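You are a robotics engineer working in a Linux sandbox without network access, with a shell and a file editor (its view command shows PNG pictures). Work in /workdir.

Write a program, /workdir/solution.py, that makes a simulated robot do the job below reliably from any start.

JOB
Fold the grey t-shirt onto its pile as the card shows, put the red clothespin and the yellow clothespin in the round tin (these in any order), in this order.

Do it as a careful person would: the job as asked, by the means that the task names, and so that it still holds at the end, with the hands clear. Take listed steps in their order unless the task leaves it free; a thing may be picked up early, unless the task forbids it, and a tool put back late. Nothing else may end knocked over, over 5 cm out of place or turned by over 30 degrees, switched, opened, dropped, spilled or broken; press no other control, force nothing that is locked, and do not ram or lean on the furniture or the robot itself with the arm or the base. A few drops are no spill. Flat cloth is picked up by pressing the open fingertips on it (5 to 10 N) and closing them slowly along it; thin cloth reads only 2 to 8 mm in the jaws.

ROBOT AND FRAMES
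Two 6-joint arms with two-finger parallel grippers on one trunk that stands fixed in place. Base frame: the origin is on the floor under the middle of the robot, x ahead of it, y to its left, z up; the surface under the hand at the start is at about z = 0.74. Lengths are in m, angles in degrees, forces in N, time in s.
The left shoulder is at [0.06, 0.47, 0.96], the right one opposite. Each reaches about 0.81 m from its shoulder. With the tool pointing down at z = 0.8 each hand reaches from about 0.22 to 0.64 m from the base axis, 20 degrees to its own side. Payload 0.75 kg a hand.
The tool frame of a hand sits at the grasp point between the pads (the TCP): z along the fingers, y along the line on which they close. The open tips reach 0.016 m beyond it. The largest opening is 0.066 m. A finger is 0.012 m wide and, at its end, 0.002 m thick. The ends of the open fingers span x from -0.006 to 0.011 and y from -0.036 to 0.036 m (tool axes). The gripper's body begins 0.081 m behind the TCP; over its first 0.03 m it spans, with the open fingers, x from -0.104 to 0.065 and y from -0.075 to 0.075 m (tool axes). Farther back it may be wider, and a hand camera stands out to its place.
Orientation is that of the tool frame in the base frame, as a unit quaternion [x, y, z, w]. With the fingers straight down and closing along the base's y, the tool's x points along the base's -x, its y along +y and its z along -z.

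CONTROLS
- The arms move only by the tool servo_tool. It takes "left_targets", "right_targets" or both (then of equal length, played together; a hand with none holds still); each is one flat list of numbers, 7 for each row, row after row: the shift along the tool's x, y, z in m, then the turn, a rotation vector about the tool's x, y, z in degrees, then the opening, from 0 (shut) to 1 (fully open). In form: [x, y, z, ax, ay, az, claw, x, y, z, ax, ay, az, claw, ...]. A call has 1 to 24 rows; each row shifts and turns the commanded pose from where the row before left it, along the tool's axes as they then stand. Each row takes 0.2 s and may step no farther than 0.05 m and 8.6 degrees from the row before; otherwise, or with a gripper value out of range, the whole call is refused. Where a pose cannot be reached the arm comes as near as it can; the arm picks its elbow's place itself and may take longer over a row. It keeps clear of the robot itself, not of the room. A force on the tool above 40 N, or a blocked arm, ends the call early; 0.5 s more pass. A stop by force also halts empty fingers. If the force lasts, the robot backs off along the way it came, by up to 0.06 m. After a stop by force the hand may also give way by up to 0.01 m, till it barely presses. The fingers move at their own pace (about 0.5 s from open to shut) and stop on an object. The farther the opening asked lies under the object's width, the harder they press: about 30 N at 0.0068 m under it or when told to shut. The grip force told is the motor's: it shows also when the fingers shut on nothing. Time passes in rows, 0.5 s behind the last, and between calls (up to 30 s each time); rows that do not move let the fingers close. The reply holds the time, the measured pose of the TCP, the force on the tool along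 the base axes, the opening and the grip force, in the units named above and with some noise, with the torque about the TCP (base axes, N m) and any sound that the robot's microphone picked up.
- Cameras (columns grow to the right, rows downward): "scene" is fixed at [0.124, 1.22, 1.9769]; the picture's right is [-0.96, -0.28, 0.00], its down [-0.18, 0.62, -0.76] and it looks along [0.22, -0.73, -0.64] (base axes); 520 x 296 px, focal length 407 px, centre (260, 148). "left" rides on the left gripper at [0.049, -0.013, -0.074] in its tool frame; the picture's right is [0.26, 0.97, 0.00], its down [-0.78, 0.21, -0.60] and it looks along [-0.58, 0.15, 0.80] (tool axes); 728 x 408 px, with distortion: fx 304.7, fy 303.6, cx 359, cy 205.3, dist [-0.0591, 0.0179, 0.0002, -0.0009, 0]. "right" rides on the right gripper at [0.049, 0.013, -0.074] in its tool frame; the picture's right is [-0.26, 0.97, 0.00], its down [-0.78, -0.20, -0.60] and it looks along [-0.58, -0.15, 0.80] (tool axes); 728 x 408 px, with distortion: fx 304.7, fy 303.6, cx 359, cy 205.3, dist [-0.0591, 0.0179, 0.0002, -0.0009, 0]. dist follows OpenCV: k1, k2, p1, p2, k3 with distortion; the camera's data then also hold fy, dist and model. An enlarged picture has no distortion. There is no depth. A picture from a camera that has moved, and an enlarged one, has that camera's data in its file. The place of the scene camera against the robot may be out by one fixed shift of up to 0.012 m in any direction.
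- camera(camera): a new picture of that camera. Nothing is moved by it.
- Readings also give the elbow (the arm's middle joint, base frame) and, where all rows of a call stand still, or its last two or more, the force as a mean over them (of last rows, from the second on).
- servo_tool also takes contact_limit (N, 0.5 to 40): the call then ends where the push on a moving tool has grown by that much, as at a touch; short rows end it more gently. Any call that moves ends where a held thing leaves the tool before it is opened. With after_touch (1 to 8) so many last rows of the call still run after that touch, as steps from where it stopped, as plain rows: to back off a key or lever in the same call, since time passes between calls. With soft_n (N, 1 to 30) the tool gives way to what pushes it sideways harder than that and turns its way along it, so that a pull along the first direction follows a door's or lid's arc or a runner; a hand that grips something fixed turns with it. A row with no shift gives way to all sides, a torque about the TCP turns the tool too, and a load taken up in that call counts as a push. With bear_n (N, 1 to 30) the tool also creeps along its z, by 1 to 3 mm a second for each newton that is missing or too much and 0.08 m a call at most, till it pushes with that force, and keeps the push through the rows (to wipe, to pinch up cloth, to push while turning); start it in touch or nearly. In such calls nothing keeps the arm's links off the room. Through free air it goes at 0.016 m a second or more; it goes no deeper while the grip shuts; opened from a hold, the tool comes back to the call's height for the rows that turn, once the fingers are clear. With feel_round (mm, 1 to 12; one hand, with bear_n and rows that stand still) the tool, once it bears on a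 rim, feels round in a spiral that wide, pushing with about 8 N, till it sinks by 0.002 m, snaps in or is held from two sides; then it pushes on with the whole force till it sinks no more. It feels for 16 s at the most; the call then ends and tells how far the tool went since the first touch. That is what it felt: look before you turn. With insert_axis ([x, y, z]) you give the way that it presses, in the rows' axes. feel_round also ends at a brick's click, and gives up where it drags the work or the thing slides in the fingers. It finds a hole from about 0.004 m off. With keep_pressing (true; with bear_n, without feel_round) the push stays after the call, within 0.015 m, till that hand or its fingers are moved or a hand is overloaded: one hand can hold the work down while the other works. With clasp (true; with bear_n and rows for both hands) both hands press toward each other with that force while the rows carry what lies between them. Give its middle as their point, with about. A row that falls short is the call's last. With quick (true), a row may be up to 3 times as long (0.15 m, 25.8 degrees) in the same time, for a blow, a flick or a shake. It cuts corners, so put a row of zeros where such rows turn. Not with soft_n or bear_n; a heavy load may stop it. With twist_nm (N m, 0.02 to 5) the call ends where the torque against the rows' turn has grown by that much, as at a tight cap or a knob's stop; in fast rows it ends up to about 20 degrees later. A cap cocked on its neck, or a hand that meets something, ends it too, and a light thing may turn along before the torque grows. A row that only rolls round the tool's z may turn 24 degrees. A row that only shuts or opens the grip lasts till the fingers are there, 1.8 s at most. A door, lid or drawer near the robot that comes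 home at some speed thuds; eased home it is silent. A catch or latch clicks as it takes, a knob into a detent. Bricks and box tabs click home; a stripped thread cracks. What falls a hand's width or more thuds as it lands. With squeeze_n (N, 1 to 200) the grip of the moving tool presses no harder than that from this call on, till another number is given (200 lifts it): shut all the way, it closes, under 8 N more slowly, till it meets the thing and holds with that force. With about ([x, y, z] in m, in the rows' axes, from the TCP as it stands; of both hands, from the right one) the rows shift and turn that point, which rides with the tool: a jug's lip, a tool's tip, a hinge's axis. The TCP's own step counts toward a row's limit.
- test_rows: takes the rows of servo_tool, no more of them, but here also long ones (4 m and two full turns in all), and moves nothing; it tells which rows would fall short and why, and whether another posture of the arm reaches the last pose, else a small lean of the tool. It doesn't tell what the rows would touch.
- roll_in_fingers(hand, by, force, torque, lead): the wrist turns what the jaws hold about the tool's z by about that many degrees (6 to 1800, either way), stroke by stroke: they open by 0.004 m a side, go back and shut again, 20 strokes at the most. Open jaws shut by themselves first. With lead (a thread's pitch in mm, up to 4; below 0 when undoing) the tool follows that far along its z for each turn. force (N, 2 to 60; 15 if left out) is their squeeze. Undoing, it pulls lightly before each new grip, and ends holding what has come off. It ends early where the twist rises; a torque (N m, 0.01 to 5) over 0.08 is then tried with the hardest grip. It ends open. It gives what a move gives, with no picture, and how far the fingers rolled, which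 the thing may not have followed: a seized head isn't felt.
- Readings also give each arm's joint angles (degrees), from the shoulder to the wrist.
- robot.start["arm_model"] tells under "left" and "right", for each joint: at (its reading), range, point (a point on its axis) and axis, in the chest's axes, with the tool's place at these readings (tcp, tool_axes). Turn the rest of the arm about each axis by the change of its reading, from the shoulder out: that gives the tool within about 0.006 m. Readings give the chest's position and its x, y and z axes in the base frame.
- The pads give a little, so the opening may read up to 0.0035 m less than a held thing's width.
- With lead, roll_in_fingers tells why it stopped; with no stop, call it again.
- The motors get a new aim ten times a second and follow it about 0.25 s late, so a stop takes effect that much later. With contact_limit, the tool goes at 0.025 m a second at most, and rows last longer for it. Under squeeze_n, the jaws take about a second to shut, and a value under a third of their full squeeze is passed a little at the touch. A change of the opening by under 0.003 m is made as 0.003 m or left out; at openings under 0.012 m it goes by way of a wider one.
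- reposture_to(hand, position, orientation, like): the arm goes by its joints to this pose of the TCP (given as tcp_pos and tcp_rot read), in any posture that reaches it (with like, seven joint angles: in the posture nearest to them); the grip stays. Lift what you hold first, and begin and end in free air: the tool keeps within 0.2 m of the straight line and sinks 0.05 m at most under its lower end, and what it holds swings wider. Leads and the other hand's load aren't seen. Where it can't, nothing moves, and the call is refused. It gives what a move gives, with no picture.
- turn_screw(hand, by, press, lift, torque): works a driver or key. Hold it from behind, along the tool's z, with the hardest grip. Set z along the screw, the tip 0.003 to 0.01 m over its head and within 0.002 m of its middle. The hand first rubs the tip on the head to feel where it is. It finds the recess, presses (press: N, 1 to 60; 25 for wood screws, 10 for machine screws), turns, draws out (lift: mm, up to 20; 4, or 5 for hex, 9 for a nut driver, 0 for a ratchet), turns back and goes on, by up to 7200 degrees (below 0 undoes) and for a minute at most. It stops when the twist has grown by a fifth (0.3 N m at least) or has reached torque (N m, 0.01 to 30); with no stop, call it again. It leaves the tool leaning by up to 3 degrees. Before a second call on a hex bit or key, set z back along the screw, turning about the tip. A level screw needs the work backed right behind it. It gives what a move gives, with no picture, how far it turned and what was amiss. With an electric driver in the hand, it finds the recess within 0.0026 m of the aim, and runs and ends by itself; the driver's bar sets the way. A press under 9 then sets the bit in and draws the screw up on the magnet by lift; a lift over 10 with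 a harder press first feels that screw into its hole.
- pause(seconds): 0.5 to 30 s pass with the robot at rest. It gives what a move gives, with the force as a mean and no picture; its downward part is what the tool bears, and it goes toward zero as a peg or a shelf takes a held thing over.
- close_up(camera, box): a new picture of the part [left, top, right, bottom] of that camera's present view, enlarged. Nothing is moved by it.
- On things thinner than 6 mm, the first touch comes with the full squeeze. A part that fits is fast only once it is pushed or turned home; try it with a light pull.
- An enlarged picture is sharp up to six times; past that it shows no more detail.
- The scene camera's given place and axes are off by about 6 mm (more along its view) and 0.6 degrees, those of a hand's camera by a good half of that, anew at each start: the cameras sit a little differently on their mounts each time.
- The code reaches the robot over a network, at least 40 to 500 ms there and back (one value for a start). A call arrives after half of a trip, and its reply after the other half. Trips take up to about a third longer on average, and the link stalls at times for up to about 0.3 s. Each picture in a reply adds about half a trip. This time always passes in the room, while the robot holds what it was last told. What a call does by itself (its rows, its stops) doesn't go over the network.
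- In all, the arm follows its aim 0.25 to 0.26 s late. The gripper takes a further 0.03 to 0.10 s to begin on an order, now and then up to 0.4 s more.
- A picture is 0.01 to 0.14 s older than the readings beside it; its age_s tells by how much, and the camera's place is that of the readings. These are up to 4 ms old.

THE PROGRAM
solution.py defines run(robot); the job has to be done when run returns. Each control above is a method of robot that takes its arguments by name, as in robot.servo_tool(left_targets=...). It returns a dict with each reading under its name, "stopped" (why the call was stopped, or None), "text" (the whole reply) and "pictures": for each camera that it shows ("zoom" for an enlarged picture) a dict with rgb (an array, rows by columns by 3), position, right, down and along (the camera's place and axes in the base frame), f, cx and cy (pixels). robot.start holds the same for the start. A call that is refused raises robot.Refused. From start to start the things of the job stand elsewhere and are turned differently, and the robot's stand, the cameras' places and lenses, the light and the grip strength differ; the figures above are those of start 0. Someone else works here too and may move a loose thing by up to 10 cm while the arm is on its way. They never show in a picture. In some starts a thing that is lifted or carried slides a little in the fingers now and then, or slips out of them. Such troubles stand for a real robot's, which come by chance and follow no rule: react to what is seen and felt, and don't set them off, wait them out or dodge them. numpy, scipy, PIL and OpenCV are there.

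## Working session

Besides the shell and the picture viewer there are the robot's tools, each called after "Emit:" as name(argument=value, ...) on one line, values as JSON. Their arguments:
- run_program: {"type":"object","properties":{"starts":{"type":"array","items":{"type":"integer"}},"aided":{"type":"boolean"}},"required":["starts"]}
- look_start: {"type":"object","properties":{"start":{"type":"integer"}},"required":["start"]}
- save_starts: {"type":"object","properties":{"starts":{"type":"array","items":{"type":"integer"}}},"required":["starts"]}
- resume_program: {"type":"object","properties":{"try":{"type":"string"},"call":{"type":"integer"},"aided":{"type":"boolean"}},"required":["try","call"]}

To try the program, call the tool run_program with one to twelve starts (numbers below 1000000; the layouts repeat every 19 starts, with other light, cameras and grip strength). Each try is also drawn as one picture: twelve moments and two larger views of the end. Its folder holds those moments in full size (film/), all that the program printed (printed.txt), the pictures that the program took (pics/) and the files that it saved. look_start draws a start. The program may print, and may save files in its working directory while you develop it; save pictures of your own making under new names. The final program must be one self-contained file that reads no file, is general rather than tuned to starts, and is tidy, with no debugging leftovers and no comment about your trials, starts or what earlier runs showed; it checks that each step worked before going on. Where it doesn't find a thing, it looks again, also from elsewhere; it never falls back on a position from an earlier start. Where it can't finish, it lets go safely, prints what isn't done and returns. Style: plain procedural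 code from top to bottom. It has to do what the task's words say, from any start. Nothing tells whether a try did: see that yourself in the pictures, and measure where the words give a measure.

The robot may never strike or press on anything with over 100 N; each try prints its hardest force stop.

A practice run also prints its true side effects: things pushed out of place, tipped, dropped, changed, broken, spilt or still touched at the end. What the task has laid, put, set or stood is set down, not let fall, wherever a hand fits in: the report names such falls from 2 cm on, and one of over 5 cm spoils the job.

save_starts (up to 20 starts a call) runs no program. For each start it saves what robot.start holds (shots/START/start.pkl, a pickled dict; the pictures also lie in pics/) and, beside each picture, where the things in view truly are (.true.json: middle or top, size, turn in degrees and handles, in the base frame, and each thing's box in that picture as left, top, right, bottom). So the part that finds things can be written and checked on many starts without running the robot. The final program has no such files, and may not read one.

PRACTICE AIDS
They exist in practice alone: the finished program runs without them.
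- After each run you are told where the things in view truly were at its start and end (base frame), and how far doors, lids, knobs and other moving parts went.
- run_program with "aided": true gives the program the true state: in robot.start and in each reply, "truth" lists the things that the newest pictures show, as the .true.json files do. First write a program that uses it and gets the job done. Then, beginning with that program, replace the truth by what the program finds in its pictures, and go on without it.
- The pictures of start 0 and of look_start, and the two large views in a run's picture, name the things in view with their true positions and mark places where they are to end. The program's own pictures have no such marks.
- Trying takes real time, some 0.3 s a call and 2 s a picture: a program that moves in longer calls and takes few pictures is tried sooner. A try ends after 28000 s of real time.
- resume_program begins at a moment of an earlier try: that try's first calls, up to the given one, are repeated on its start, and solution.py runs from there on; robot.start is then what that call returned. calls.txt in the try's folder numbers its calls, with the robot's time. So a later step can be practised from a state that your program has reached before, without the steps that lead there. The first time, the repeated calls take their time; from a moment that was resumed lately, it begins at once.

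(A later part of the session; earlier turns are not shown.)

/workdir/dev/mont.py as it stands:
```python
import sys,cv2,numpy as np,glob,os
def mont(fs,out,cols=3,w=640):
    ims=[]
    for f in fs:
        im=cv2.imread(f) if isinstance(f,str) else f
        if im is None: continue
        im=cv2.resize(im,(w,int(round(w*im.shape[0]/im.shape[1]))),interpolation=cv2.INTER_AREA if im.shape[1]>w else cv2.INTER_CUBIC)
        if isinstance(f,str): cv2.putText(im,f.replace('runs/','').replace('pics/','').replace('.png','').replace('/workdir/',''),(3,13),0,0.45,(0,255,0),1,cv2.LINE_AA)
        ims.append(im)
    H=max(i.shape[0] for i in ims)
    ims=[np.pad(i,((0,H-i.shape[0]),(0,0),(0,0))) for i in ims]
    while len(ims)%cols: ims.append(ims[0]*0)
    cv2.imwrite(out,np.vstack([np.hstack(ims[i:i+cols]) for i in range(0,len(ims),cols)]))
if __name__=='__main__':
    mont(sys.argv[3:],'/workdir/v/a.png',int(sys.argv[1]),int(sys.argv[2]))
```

View /workdir/v/b.png

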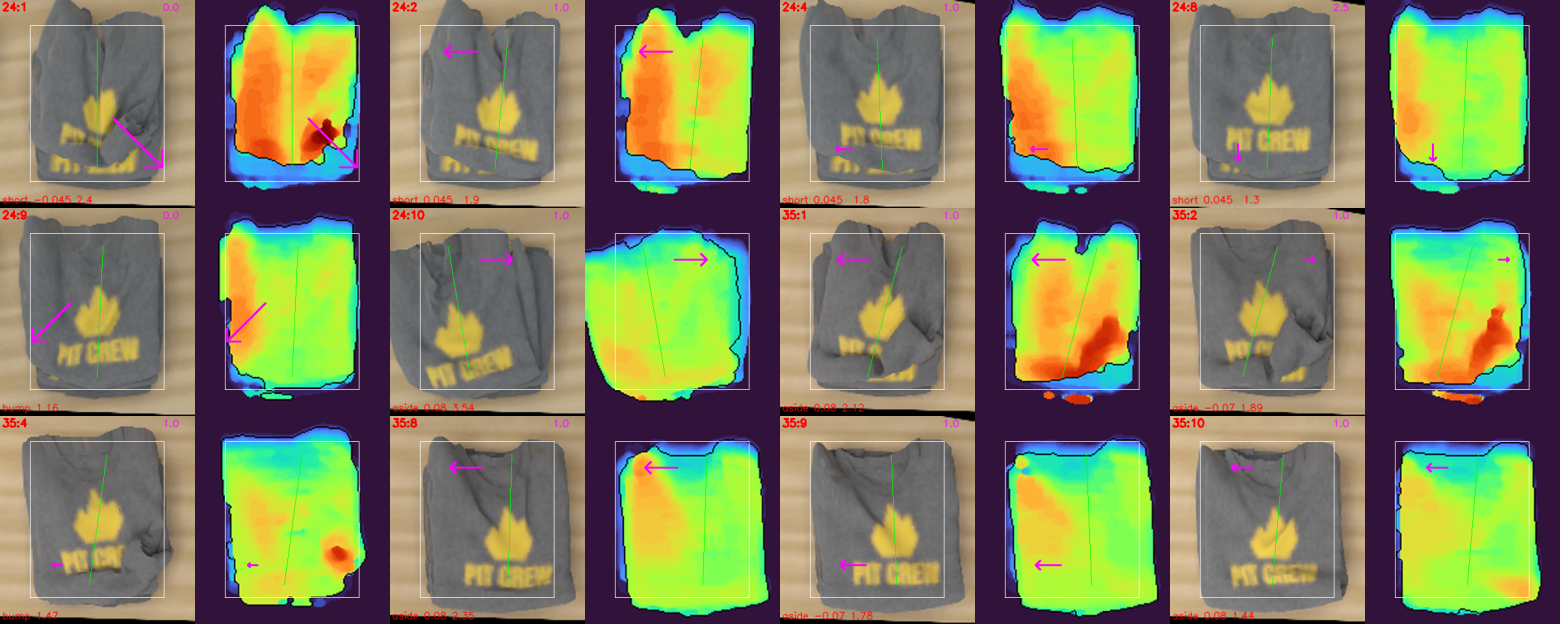

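View /workdir/v/c.png

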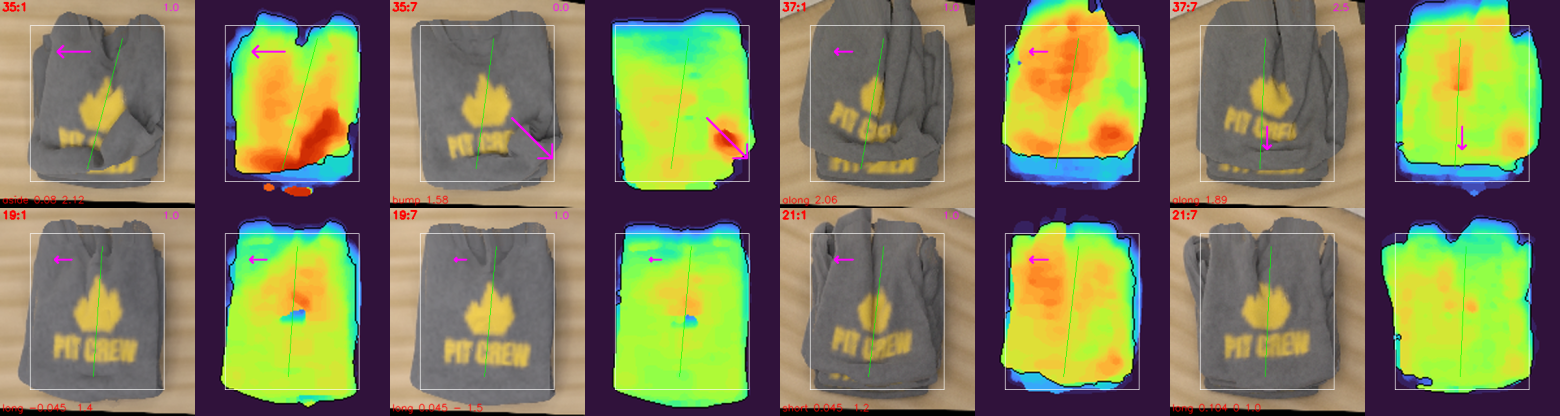

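View /workdir/v/a.png

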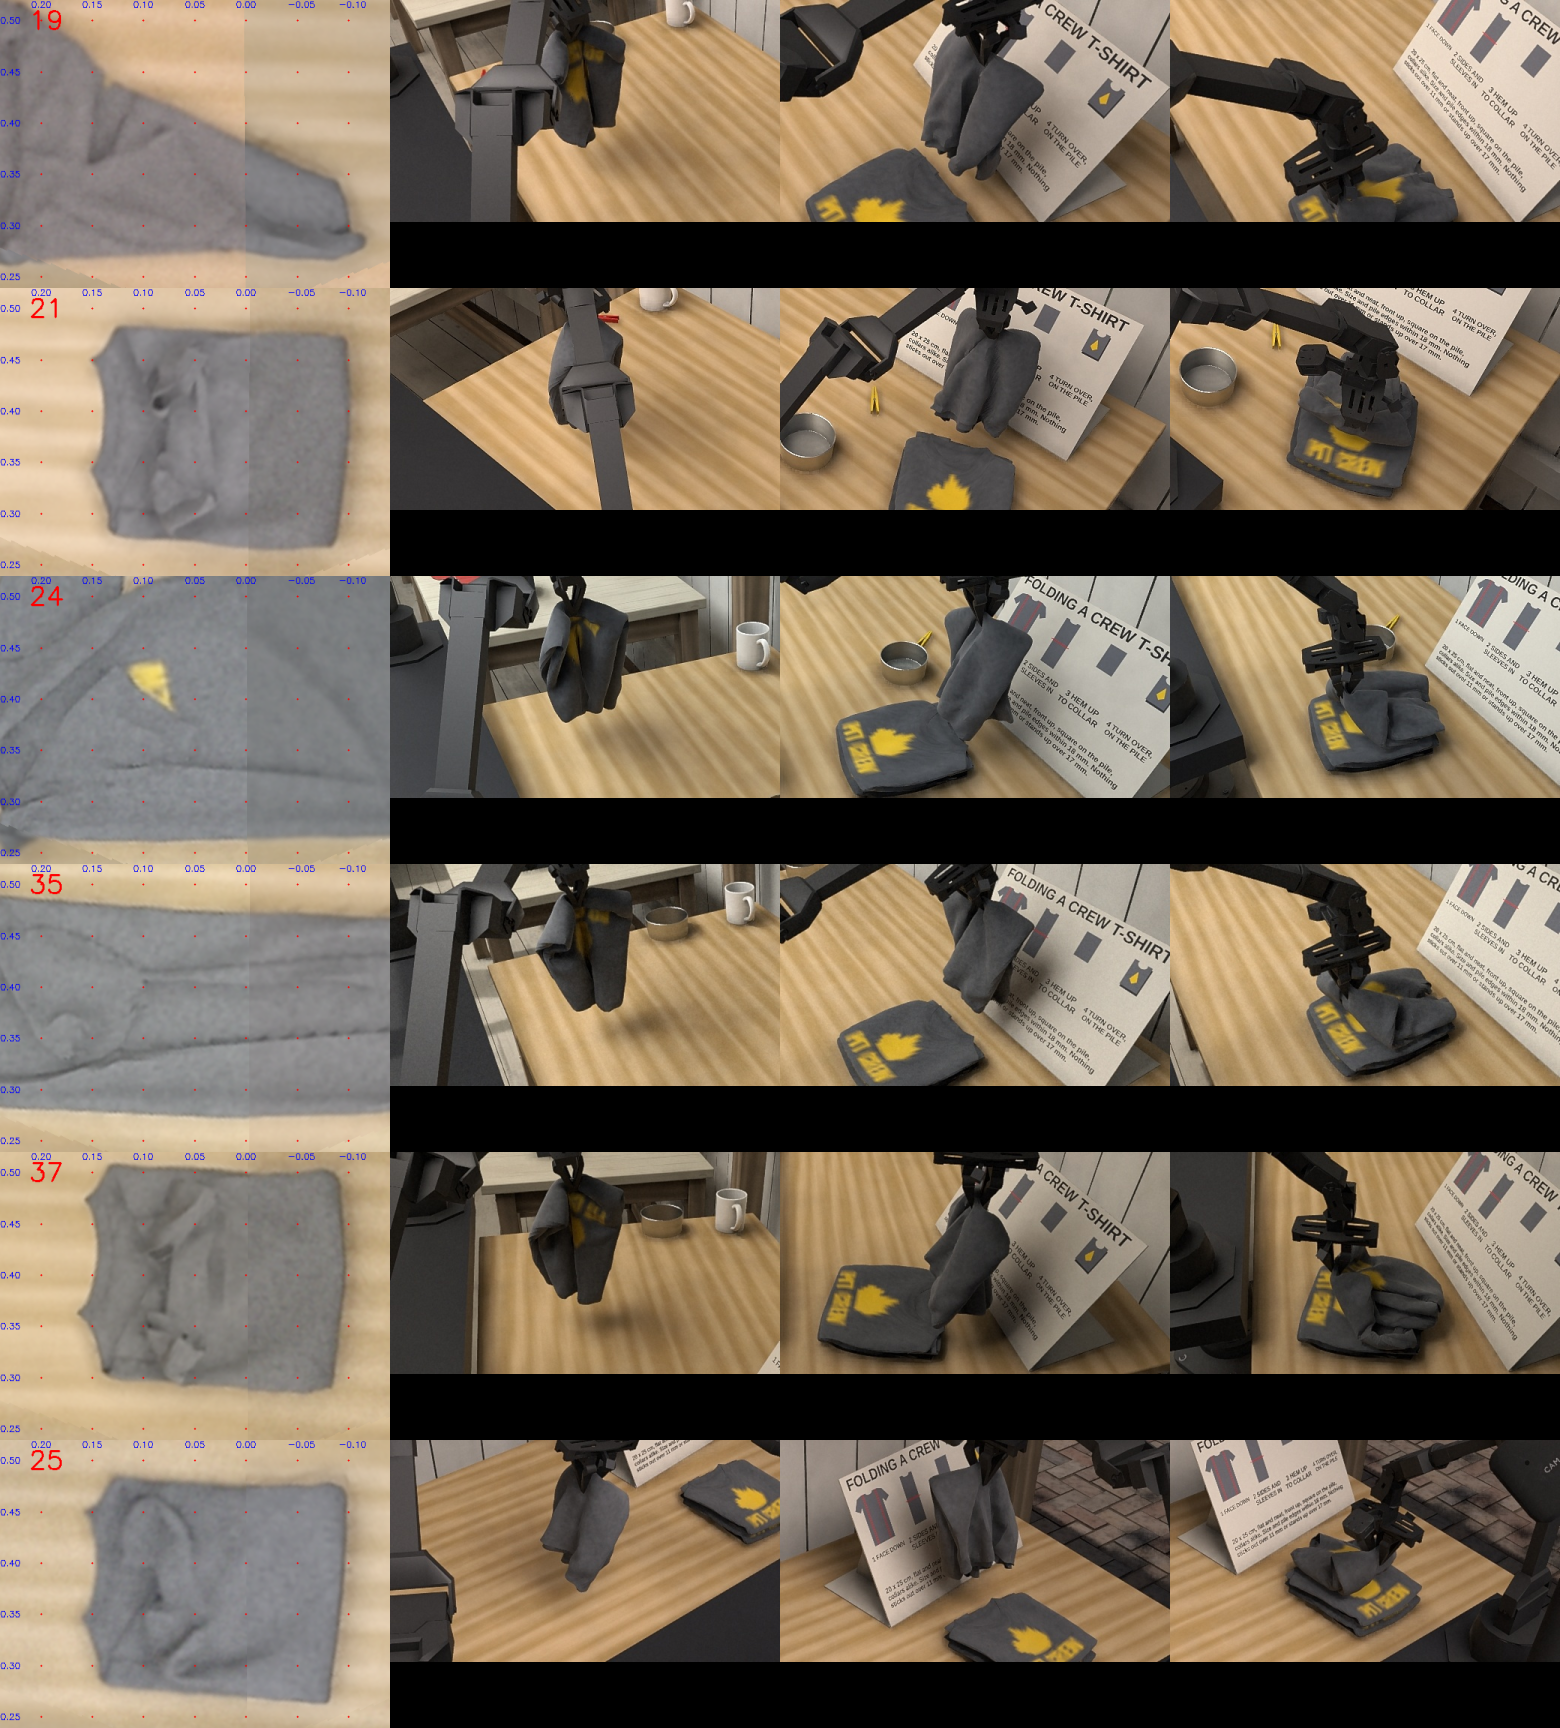

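```bash
cd /workdir; cat dev/mkres.py dev/res.py; ls dev/x_*; cat dev/ld.py; for k in 35 34 28 33; do grep -E "put_on_pile|measure_bare" runs/019_start$k/notes.txt | head -3 | cut -c1-100; done; sed -n 128,150p runs/019_start35/calls.txt | cut -c1-150; ls runs/019_start35/*.pkl | head -20; nproc
```

```text
"""mkres.py run:start:call ... -> dev/states.py (state of the program at the look that ends with that call)"""
import sys,pickle,zlib,base64
out={}
for a in sys.argv[1:]:
    r,k,c=a.split(':'); views,st=pickle.load(open(f'/workdir/runs/{r}_start{k}/{int(c):03d}_see.pkl','rb'))
    st.pop('truth',None)
    t=float([l for l in open(f'/workdir/runs/{r}_start{k}/calls.txt')][int(c)-1].split()[1])
    out[int(k),t]=base64.b64encode(zlib.compress(pickle.dumps(st)))
open('/workdir/dev/states.py','w').write('STATES = '+repr(out)+'\n')
print({k:len(v) for k,v in out.items()})
def restore(robot):
    import zlib, base64
    key = min([k for k in STATES if k[0] == startno()], key=lambda k: abs(k[1] - robot.start["t"]))
    S.clear(); S.update(pickle.loads(zlib.decompress(base64.b64decode(STATES[key])))); S.update(robot=robot, reply=robot.start)
    note("restored", key, os.getcwd(), time.strftime("%H:%M:%S"))
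def runno():
    return int(os.path.basename(os.getcwd())[:3])
def run(robot):
    try:
        restore(robot); experiment()
    except Exception:
        import traceback
        note(traceback.format_exc()); print("EXC")
    finally:
        note("end", time.strftime("%H:%M:%S")); dump()
dev/x_air.py
dev/x_bare.py
dev/x_stereo.py
import sys,glob,pickle,json,os; sys.path.insert(0,'/workdir/dev')
import numpy as np, cv2
from mont import mont
np.set_printoptions(precision=3,suppress=True,linewidth=200)
for f in sorted(glob.glob('/workdir/src/[a-y]_*.py')): exec(compile(open(f).read(),f,'exec'))
def load_survey(k):
    v,e=pickle.load(open(glob.glob(f'/workdir/runs/00[56]_start{k}/027_survey.pkl')[0],'rb')); S.clear(); S['errors']=e; [x.setdefault('other',(vec(0,0,5),np.eye(3))) for x in v]; return v
def truth(k): return json.load(open(f'/workdir/shots/{k%19}/pics/000_scene.true.json'))['things']
def th(k,name): return next((t for t in truth(k) if t['name']==name),None)
def show(im,label='',box=None):
    im=np.asarray(im)
    if im.ndim==2: im=np.dstack([im*(255 if im.dtype==bool else 1)]*3)
    im=np.clip(im,0,255).astype(np.uint8)
    if box: (c0,r0),(c1,r1)=cell_of(np.array(box).reshape(2,2).T); im=im[max(r0,0):r1,max(c0,0):c1]
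    im=im[::-1,::-1,::-1].copy(); cv2.putText(im,str(label),(3,16),0,0.55,(0,255,0),1,cv2.LINE_AA); return im
def draw(im,pts,col,closed=True): cv2.polylines(im,[cell_of(np.array(pts))],closed,col,1)
def dot(im,p,col,r=3): cv2.circle(im,tuple(int(v) for v in cell_of(np.array(p))),r,col,-1)
#135 t=301 real=1977 > put_on_pile
#135 t=301 real=1977 > measure_bare_pile
#141 t=310 real=1988 < measure_bare_pile (array([[ 0.0002, -0.0004],
#132 t=291 real=1944 > put_on_pile
#132 t=291 real=1944 > measure_bare_pile
#138 t=300 real=1955 < measure_bare_pile (array([[ 0.0006, -0.0004],
#134 t=278 real=1944 > put_on_pile
#134 t=278 real=1944 > measure_bare_pile
#140 t=285 real=1954 < measure_bare_pile (array([[ 0.0006, -0.0007],
#134 t=292 real=2016 > put_on_pile
#134 t=292 real=2016 > measure_bare_pile
#140 t=300 real=2029 < measure_bare_pile (array([[ 0.0001, -0.0005],
128 284.4 s servo_tool
129 288.9 s servo_tool
130 289.1 s close_up
131 296.1 s servo_tool
132 301.3 s servo_tool
133 301.5 s camera
134 301.9 s camera
135 302.2 s close_up
136 305.8 s servo_tool
137 306.0 s close_up
138 307.9 s servo_tool
139 308.1 s close_up
140 309.9 s servo_tool
141 310.1 s close_up
142 314.3 s servo_tool
143 318.5 s servo_tool
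144 321.0 s servo_tool
145 321.3 s close_up
146 326.7 s servo_tool
147 326.9 s close_up
148 330.2 s servo_tool
149 330.5 s close_up
150 332.5 s servo_tool
runs/019_start35/030_see.pkl
runs/019_start35/066_see.pkl
runs/019_start35/073_see.pkl
runs/019_start35/081_see.pkl
runs/019_start35/092_see.pkl
runs/019_start35/103_see.pkl
runs/019_start35/115_see.pkl
runs/019_start35/124_see.pkl
runs/019_start35/134_see.pkl
runs/019_start35/141_zoom.pkl
runs/019_start35/156_zoom.pkl
runs/019_start35/165_zoom.pkl
runs/019_start35/174_zoom.pkl
runs/019_start35/183_zoom.pkl
runs/019_start35/192_zoom.pkl
runs/019_start35/201_zoom.pkl
runs/019_start35/210_zoom.pkl
runs/019_start35/219_zoom.pkl
runs/019_start35/228_zoom.pkl
runs/019_start35/237_zoom.pkl
2
```

```bash
cd /workdir; ls; ls src dev; wc -l src/*.py
```

```text
__pycache__
dev
old
pics
runs
shots
solution.py
src
start0
v
dev:
__pycache__
base.py
big.py
big2.py
build.sh
cal1.py
cal2.py
cal3.py
cal4.py
cal5.py
cal6.py
dbg.py
eff.py
eff2.py
exp1.py
exp2.py
exp3.py
fake.py
fake2.py
fk2.py
fk3.py
flow.py
fr.py
ld.py
masks.pkl
mkres.py
mont.py
obs.pkl
ov.py
ov2.py
ov3.py
ov4.py
pinerr.py
reliefs.pkl
res.py
seq.py
sheet.py
st1.py
st2.py
st3.py
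states.py
sv.py
t_fit.py
t_fit2.py
t_map.py
t_off.py
t_park.py
t_tin.py
tinv.py
tl.py
var1.py
vis.py
wipes.py
wrap.py
x_air.py
x_bare.py
x_stereo.py

src:
a_core.py
b_see.py
c_things.py
d_cloth.py
e_shirt.py
f_pile.py
g_run.py
  360 src/a_core.py
  315 src/b_see.py
  237 src/c_things.py
  136 src/d_cloth.py
  231 src/e_shirt.py
  278 src/f_pile.py
   24 src/g_run.py
 1581 total
```

```bash
cd /workdir; cat src/f_pile.py
```

```text
# ---------------------------------------------------------------- looking at the pile

PILE_TOP, PILE_PRINT = 0.041, -0.054
# Top views of the pile: how far each spot lies to the left of its middle, and toward its collars.
SIDEWAYS, ALONG = np.meshgrid(np.arange(-0.15, 0.15, CELL), np.arange(-0.16, 0.16, CELL))
LEVELS = np.arange(-0.026, 0.09, 0.002)


def on_pile(sideways, along):
    """The place so far to the left of the pile's middle and so far toward its collars."""
    collar = S["pile"]["collar"]
    return S["pile"]["middle"] + np.multiply.outer(sideways, across(collar)) + np.multiply.outer(along, collar)


def pile_pose(lean, swing):
    """Waypoint from which the right hand's camera sees the pile clear of its fingers."""
    azimuth = bearing("right", S["pile"]["middle"])
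    R = tipped(tool(heading(S["pile"]["collar"]) + 105, lean, azimuth), swing, azimuth + 90)
    sight = 0.56 * vec(-0.225, -0.103, 0.969) + vec(0.049, 0.013, -0.074)
    return at(on_pile(0, -0.028), TABLE + PILE_TOP) - R @ sight, R, 1.0


def pile_views():
    """Three enlarged pictures of the pile from different sides."""
    rise(["right"], 0.15)
    lean = next((lean for lean in range(0, 30, 2) if all(reaches("right", *pile_pose(lean, swing)[:2])
                                                         for swing in (-11, 11))), 30)
    # Over a near pile, more lean would bring the wrist right above the shoulder.
    views, more = [], 9 if span("right", S["pile"]["middle"]) > 0.39 else 5
    for pose in (pile_pose(lean, 11), pile_pose(lean + more, 0), pile_pose(lean, -11)):
        move({"right": pose}, {"rows": 2})
        picture = call("close_up", camera="right", box=[185, 0, 505, 180])["pictures"]["zoom"]
        views.append({"hand": "right", "picture": dict(picture, fy=picture["f"], dist=[0] * 5), "other": where("left"),
                      "joints": read_joints("right", S["reply"]), "clear": np.ones(picture["rgb"].shape[:2], np.uint8)})
    return views


def measure_bare_pile():
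    """Place the pile finely by its print, note by how much each view misplaces it, and keep its heights."""
    views, offsets = pile_views(), []
    for view in views:
        mark = chart(view, TABLE + PILE_TOP)["yellow"] & spot_of(on_pile(0, -0.04), 0.11)
        offsets.append(GRID[mark].mean(0) - on_pile(0, PILE_PRINT) if area(mark) > 0.004 else np.zeros(2))
    S["pile"]["middle"] = S["pile"]["middle"] + np.mean(offsets, axis=0)
    S["misplaced"] = offsets - np.mean(offsets, axis=0)
    S["bare"] = np.minimum(cv2.medianBlur(relief(views)[0].astype(np.float32), 5), 0.002)


def seen_at_levels(view, offset):
    """A view laid onto each level over the pile: the grain that it shows, and where it shows cloth and print."""
    rgb = view["picture"]["rgb"].astype(np.float32) + 3
    grain = np.log(rgb.mean(2))
    grain = cv2.GaussianBlur(grain, (0, 0), 1.4) - cv2.GaussianBlur(grain, (0, 0), 4.5)
    grain /= np.sqrt(cv2.GaussianBlur(grain * grain, (0, 0), 4.0) + 1e-5)
    chart(view, TABLE)
    c = tones(cv2.GaussianBlur(rgb, (0, 0), 1.0), view["wood"])
    cloth = grown(grown(((c["warm"] < -0.3) & (c["light"] < -0.25)) | c["yellow"], 0.006), -0.006)
    cloth = filled(max(blobs(cloth), key=lambda blob: (filled(blob) & c["yellow"]).sum(), default=cloth))
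    image, xy = np.dstack([grain, cloth, c["yellow"]]).astype(np.float32), on_pile(SIDEWAYS, ALONG) + offset
    pixels = [pixels_of(view, np.dstack([xy, np.full(ALONG.shape, TABLE + PILE_TOP + z)]))[0] for z in LEVELS]
    return np.array([cv2.remap(image, p, None, cv2.INTER_LINEAR) for p in pixels])


def smoothest(cost):
    """For each spot the cheapest level, where steps to the neighbours cost extra (semi-global matching)."""
    total = np.zeros_like(cost)
    for axis, way in itertools.product((0, 1), (1, -1)):
        path = np.zeros_like(cost.swapaxes(0, axis)[0])
        for line, sums in zip(cost.swapaxes(0, axis)[::way], total.swapaxes(0, axis)[::way]):
            path = np.minimum(path - path.min(1, keepdims=True), 2.5)
            wide = np.pad(path, ((0, 0), (2, 2)), mode="edge")
            path = line + np.min([path, wide[:, 1:-3] + 0.15, wide[:, 3:-1] + 0.15, wide[:, :-4] + 0.4, wide[:, 4:] + 0.4], 0)
            sums += path
    return total.argmin(2)


def relief(views):
    """Top views of the pile: the level at which the views agree, and where that shows the print."""
    grain, cloth, mark = np.moveaxis([seen_at_levels(*pair) for pair in zip(views, S["misplaced"])], -1, 0)
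    match = np.mean([a * b for a, b in itertools.combinations(grain, 2)], axis=0)
    match = np.array([cv2.GaussianBlur(level, (0, 0), 2.0) for level in match])
    cost = np.where(cloth.min(0) > 0.5, -np.minimum(match, 0.8), 1.0)
    cost[0] = 0.05
    level = cv2.medianBlur(smoothest(np.moveaxis(cost, 0, -1)).astype(np.uint8), 5)
    body = filled(blobs(grown(grown(level > 0, -0.006), 0.006) | (np.hypot(SIDEWAYS, ALONG) < 0.05))[0])
    return LEVELS[level * body], np.take_along_axis(mark.mean(0), level[None].astype(int), 0)[0] > 0.5


def see_on_pile():
    """The shirt on the pile: where it lies, how high, how thick in the main, and the line of its print."""
    heights, mark = relief(pile_views())
    heights = cv2.morphologyEx(heights, cv2.MORPH_OPEN, disc(0.004))
    inner = (np.abs(SIDEWAYS) < 0.08) & (np.abs(ALONG) < 0.09)
    mask = filled(blobs(grown(grown(heights > S["bare"] + 0.007, -0.004), 0.004) | (np.hypot(SIDEWAYS, ALONG) < 0.01))[0])
    look = {"mask": mask, "heights": heights, "level": np.median(heights[inner]), "line": np.poly1d(0), "front": False}
    points = np.dstack([SIDEWAYS, ALONG])
    for core in blobs(grown(mark & mask, -0.008))[:1]:
        picture = points[grown(core, 0.012) & mark]
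        lettering = points[mark & mask & (np.abs(ALONG - picture[:, 1].mean() + 0.06) < 0.022)]
        if len(lettering) > 100:
            tip = picture[picture[:, 1] > np.percentile(picture[:, 1], 90)].mean(0)
            foot = np.percentile(lettering[:, 0], (2, 98)).mean(), lettering[:, 1].mean()
            look.update(front=True, line=np.poly1d(np.polyfit((tip[1], foot[1]), (tip[0], foot[0]), 1)))
    return look


def past_rim(look, spot, outward):
    """How far the shirt reaches past a stretch of the pile's rim: where it is short, and where it is long."""
    points = np.dstack([SIDEWAYS, ALONG]) - spot
    within = look["mask"] & (np.abs(points @ across(outward)) < 0.04)
    reach = np.where(within, points @ outward, -1).max(axis=abs(outward[0]))
    return np.percentile(reach[reach > -1], (30, 90)) if within.any() else vec(-0.05, -0.05)


def past_end(look, end):
    """How far the shirt reaches past the pile's collar end (1) or its other end (-1), in the mean."""
    return np.mean([past_rim(look, (sideways, 0.121 * end), (0, end)) for sideways in (0.045, -0.045)])


# ---------------------------------------------------------------- onto the pile

# Stretches of the pile's rim: the middle of each, and the way out.
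RIM = [((0.104 * side, along), (side, 0)) for side in (1, -1) for along in (0.05, -0.055)] \
    + [((sideways, -0.118), (0, -1)) for sideways in (0.045, -0.045)]
# Heights over the pile and forces at the start and the end of a stroke.
GENTLE, FIRM = ((0.011, 1.0),) * 2, ((0.006, 2.5),) * 2


def over_pile(along, above):
    return {"right": held_at("right", on_pile(0, along), PILE_TOP + above), "step": 0.03}


def put_on_pile(shirt, box):
    """Take the folded shirt deep by the middle of its fold, turn it over as it hangs and draw it onto the pile."""
    if "bare" not in S:
        measure_bare_pile()
    up, fold = box["up"], end_of(shirt["mask"], box, -1)
    points = GRID[shirt["mask"]] - fold
    fold = fold + across(up) * np.percentile(points[np.abs(points @ up - 0.05) < 0.025] @ across(up), (1, 99)).mean()
    if not pinch({"right": (fold + 0.03 * up, heading(up), 0)}, width=1.0, floor=0.003, thickness=0.0055):
        return False
    S["folds"], hang = 0, box["length"] - 0.048
    if not move({"right": held_at("right", fold + 0.45 * hang * up, 0.7 * hang), "step": 0.035},
                {"right": held_at("right", fold + 0.55 * hang * up, hang + 0.1), "step": 0.035}):
        return False
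    S["closing"]["right"] += wrap(heading(-S["pile"]["collar"]) - heading(up))
    far_edge, release = box["length"] / 2 - 0.018, 0.075
    if not move(over_pile(far_edge + 0.035, hang + 0.05), {"rows": 3}) or not holds("right"):
        return False
    # The thicker the wad in the fingers, the less of the shirt hangs down. The curve keeps that part taut.
    hang -= np.clip(13 * (opening("right") - 0.007), -0.006, 0.018)
    heights, spans = hang * vec(0.1, 0.4, 0.67, 0.89, 1.0), hang * vec(0.97, 0.81, 0.55, 0.2, 0.0)
    move(*[over_pile(far_edge + 0.035 * (above - release) / (hang - release) - np.interp(above, heights, spans), above)
           for above in (*heights[:1:-1], release)])
    let_go("right")
    return True


def take_off_pile(look):
    """Lift the shirt clear of the pile, to fold it anew."""
    spot = on_pile(*np.clip(np.dstack([SIDEWAYS, ALONG])[look["mask"]].mean(0), -0.06, 0.06))
    if not pinch({"right": (spot, heading(S["pile"]["collar"]), 90)}, width=0.85, floor=PILE_TOP + 0.003):
        return False
    del S["bare"]
    move({"right": held_at("right", spot, 0.5), "step": 0.035})
    return True


def stroke(start, shift, touch):
    """Draw the shut fingertips over the shirt on the pile, and look at it again."""
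    ends = on_pile(*start), on_pile(*(start + shift))
    R = pinch_axes("right", max(ends, key=lambda xy: span("right", xy)), heading(ends[1] - ends[0]), 30)
    if R is not None and all(clears_stand(tips_at(xy, PILE_TOP, R)[0], R) for xy in ends) \
            and move(*[{"right": tips_at(ends[0], PILE_TOP + z, R, 0.0)} for z in (0.13, 0.08, 0.065)]):
        first, last = [tips_at(xy, PILE_TOP + above, R)[0] for xy, (above, _) in zip(ends, touch)]
        first, last = [p + np.clip(lag("right"), -0.012, 0.012) + pressing("right", p, R, force)
                       for p, (_, force) in zip((first, last), touch)]
        move({"right": (first, None, None), "rows": 3}, {"right": (last, None, None), "step": 0.015},
             {"rows": 1}, {"right": (last + 0.07 * UP, None, None), "rows": 2})
    return see_on_pile()


def pull_aside(look, along, more, side=None):
    """A stroke that takes the print's line so much beyond the pile's middle, or to a given side."""
    off = look["line"](along)
    side = side or (1 if off < 0 else -1)
    return vec(off + 0.045 * side, along), vec(side * min(max(-off * side, 0) + more, 0.05), 0), GENTLE


def sweep(look, peak):
    """A stroke that skims the shirt toward a corner and lays down what stands up there."""
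    outward = unit(np.where(peak > 0, 1, -1) * vec(1, abs(peak[1]) > 0.015 or abs(peak[0]) < 0.05))
    line = peak - np.arange(0.012, 0.06, CELL)[:, None] * outward
    cells = np.round((line - (SIDEWAYS[0, 0], ALONG[0, 0])) / CELL).astype(int)
    foot = line[np.argmin(np.maximum(look["heights"][cells[:, 1], cells[:, 0]], look["level"] + 0.004))] - 0.008 * outward
    travel = np.min((vec(0.1, 0.115) - foot * np.sign(outward)) / np.maximum(np.abs(outward), 1e-3))
    return foot, travel * outward, ((look["level"], 0.0), (look["level"] - 0.007, 0.0))


def faults(look):
    """What isn't neat: {name: (size against what the card lets pass, the stroke that mends it or None)}."""
    heights = cv2.morphologyEx(look["heights"], cv2.MORPH_OPEN, disc(0.008)) * look["mask"]
    top = np.argmax(cv2.blur(heights, (7, 7)))
    peak = vec(SIDEWAYS.flat[top], ALONG.flat[top])
    mend = sweep(look, peak)
    if abs(peak[0]) < (0.06 if peak[1] > 0 else 0.03) and look["front"]:
        mend = pull_aside(look, np.clip(peak[1], -0.075, 0.08), 0.012)
    found = {"bump": ((heights.max() - look["level"]) / 0.019, mend)}
    off = (past_end(look, 1) - past_end(look, -1)) / 2
    way = -np.sign(off)
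    found["along"] = abs(off) / 0.016, (vec(0, off + 0.065 * way), vec(0, way * min(abs(off) + 0.008, 0.035)), FIRM)
    for along in (0.08, -0.07):
        off = abs(look["line"](along))
        found["aside", along] = off / 0.016, pull_aside(look, along, 0.4 * off)
    for spot, outward in RIM:
        short, long = past_rim(look, spot, outward)
        spot, outward = vec(*spot), vec(*outward)
        found[("short", *spot)] = -short / 0.02, (spot + (short - 0.03) * outward, min(-short, 0.035) * outward, FIRM)
        found[("long", *spot)] = long / 0.02, None
    return found


def smooth_on_pile(look):
    """Lay down raised corners, spread the shirt to both sides, then mend what is left. Gives the last look."""
    for _ in range(3):
        size, mend = faults(look)["bump"]
        if size > 0.75 and mend[2] != GENTLE:
            look = stroke(*mend)
    for along, more in ((0.08, 0.02), (-0.07, 0.018), (0.015, 0.012)):
        if look["front"]:
            mend = pull_aside(look, along, more)
            look = stroke(*mend)
            look = stroke(*pull_aside(look, along, 0.8 * more, -np.sign(mend[1][0])))
    tried = []
    for _ in range(6):
        left = {name: fault for name, fault in faults(look).items() if fault[1] and tried.count(name) < 2}
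        name = max(left, key=lambda name: left[name][0])
        if left[name][0] < 0.72:
            break
        tried.append(name)
        look = stroke(*left[name][1])
    return look


def worst_fault(look):
    return max(size for size, _ in faults(look).values()) if look["front"] else np.inf


def fold_shirt():
    """Spread the shirt, fold it as the card shows and put it on its pile. Each step goes by what is seen."""
    S["face up"], S["folds"], S["spreadings"] = False, 0, 0
    for steps_left in range(16, 0, -1):
        put_down()
        shirt = see_shirt(*HANDS, thick=S["folds"] == 3)
        if shirt is None:
            look = see_on_pile() if "bare" in S else None
            if look is None or area(look["mask"]) < 0.005 or not take_off_pile(look):
                return False
            continue
        box, fit = box_of(shirt["mask"]), fit_pattern(shirt, range(70, 115, 2), S["spot"][0] + 0.08)
        S["face up"] |= shows_print(shirt)
        folds = 0 if shows_print(shirt) else S["folds"]
        if folds == 3 and 0.21 < box["length"] < 0.28 and box["width"] < 0.245 and box["full"] > 0.82:
            look = see_on_pile() if put_on_pile(shirt, box) else None
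            if look is not None and area(look["mask"]) > 0.02:
                look = smooth_on_pile(look)
                if worst_fault(look) < 1.35 or steps_left < 7 or not take_off_pile(look):
                    return worst_fault(look) < 1.1
        elif folds >= 2 and 0.42 < box["length"] < 0.5 and 0.17 < box["width"] < 0.235 and box["full"] > 0.88:
            fold_hem(shirt, box)
        elif folds >= 1 and near_fold(shirt, fit) is not None:
            fold_far_side(shirt, fit)
        elif lies_open(shirt, fit):
            turn_over(shirt, fit)
        else:
            S["folds"] = 0
            open_out(shirt)
    return False
```

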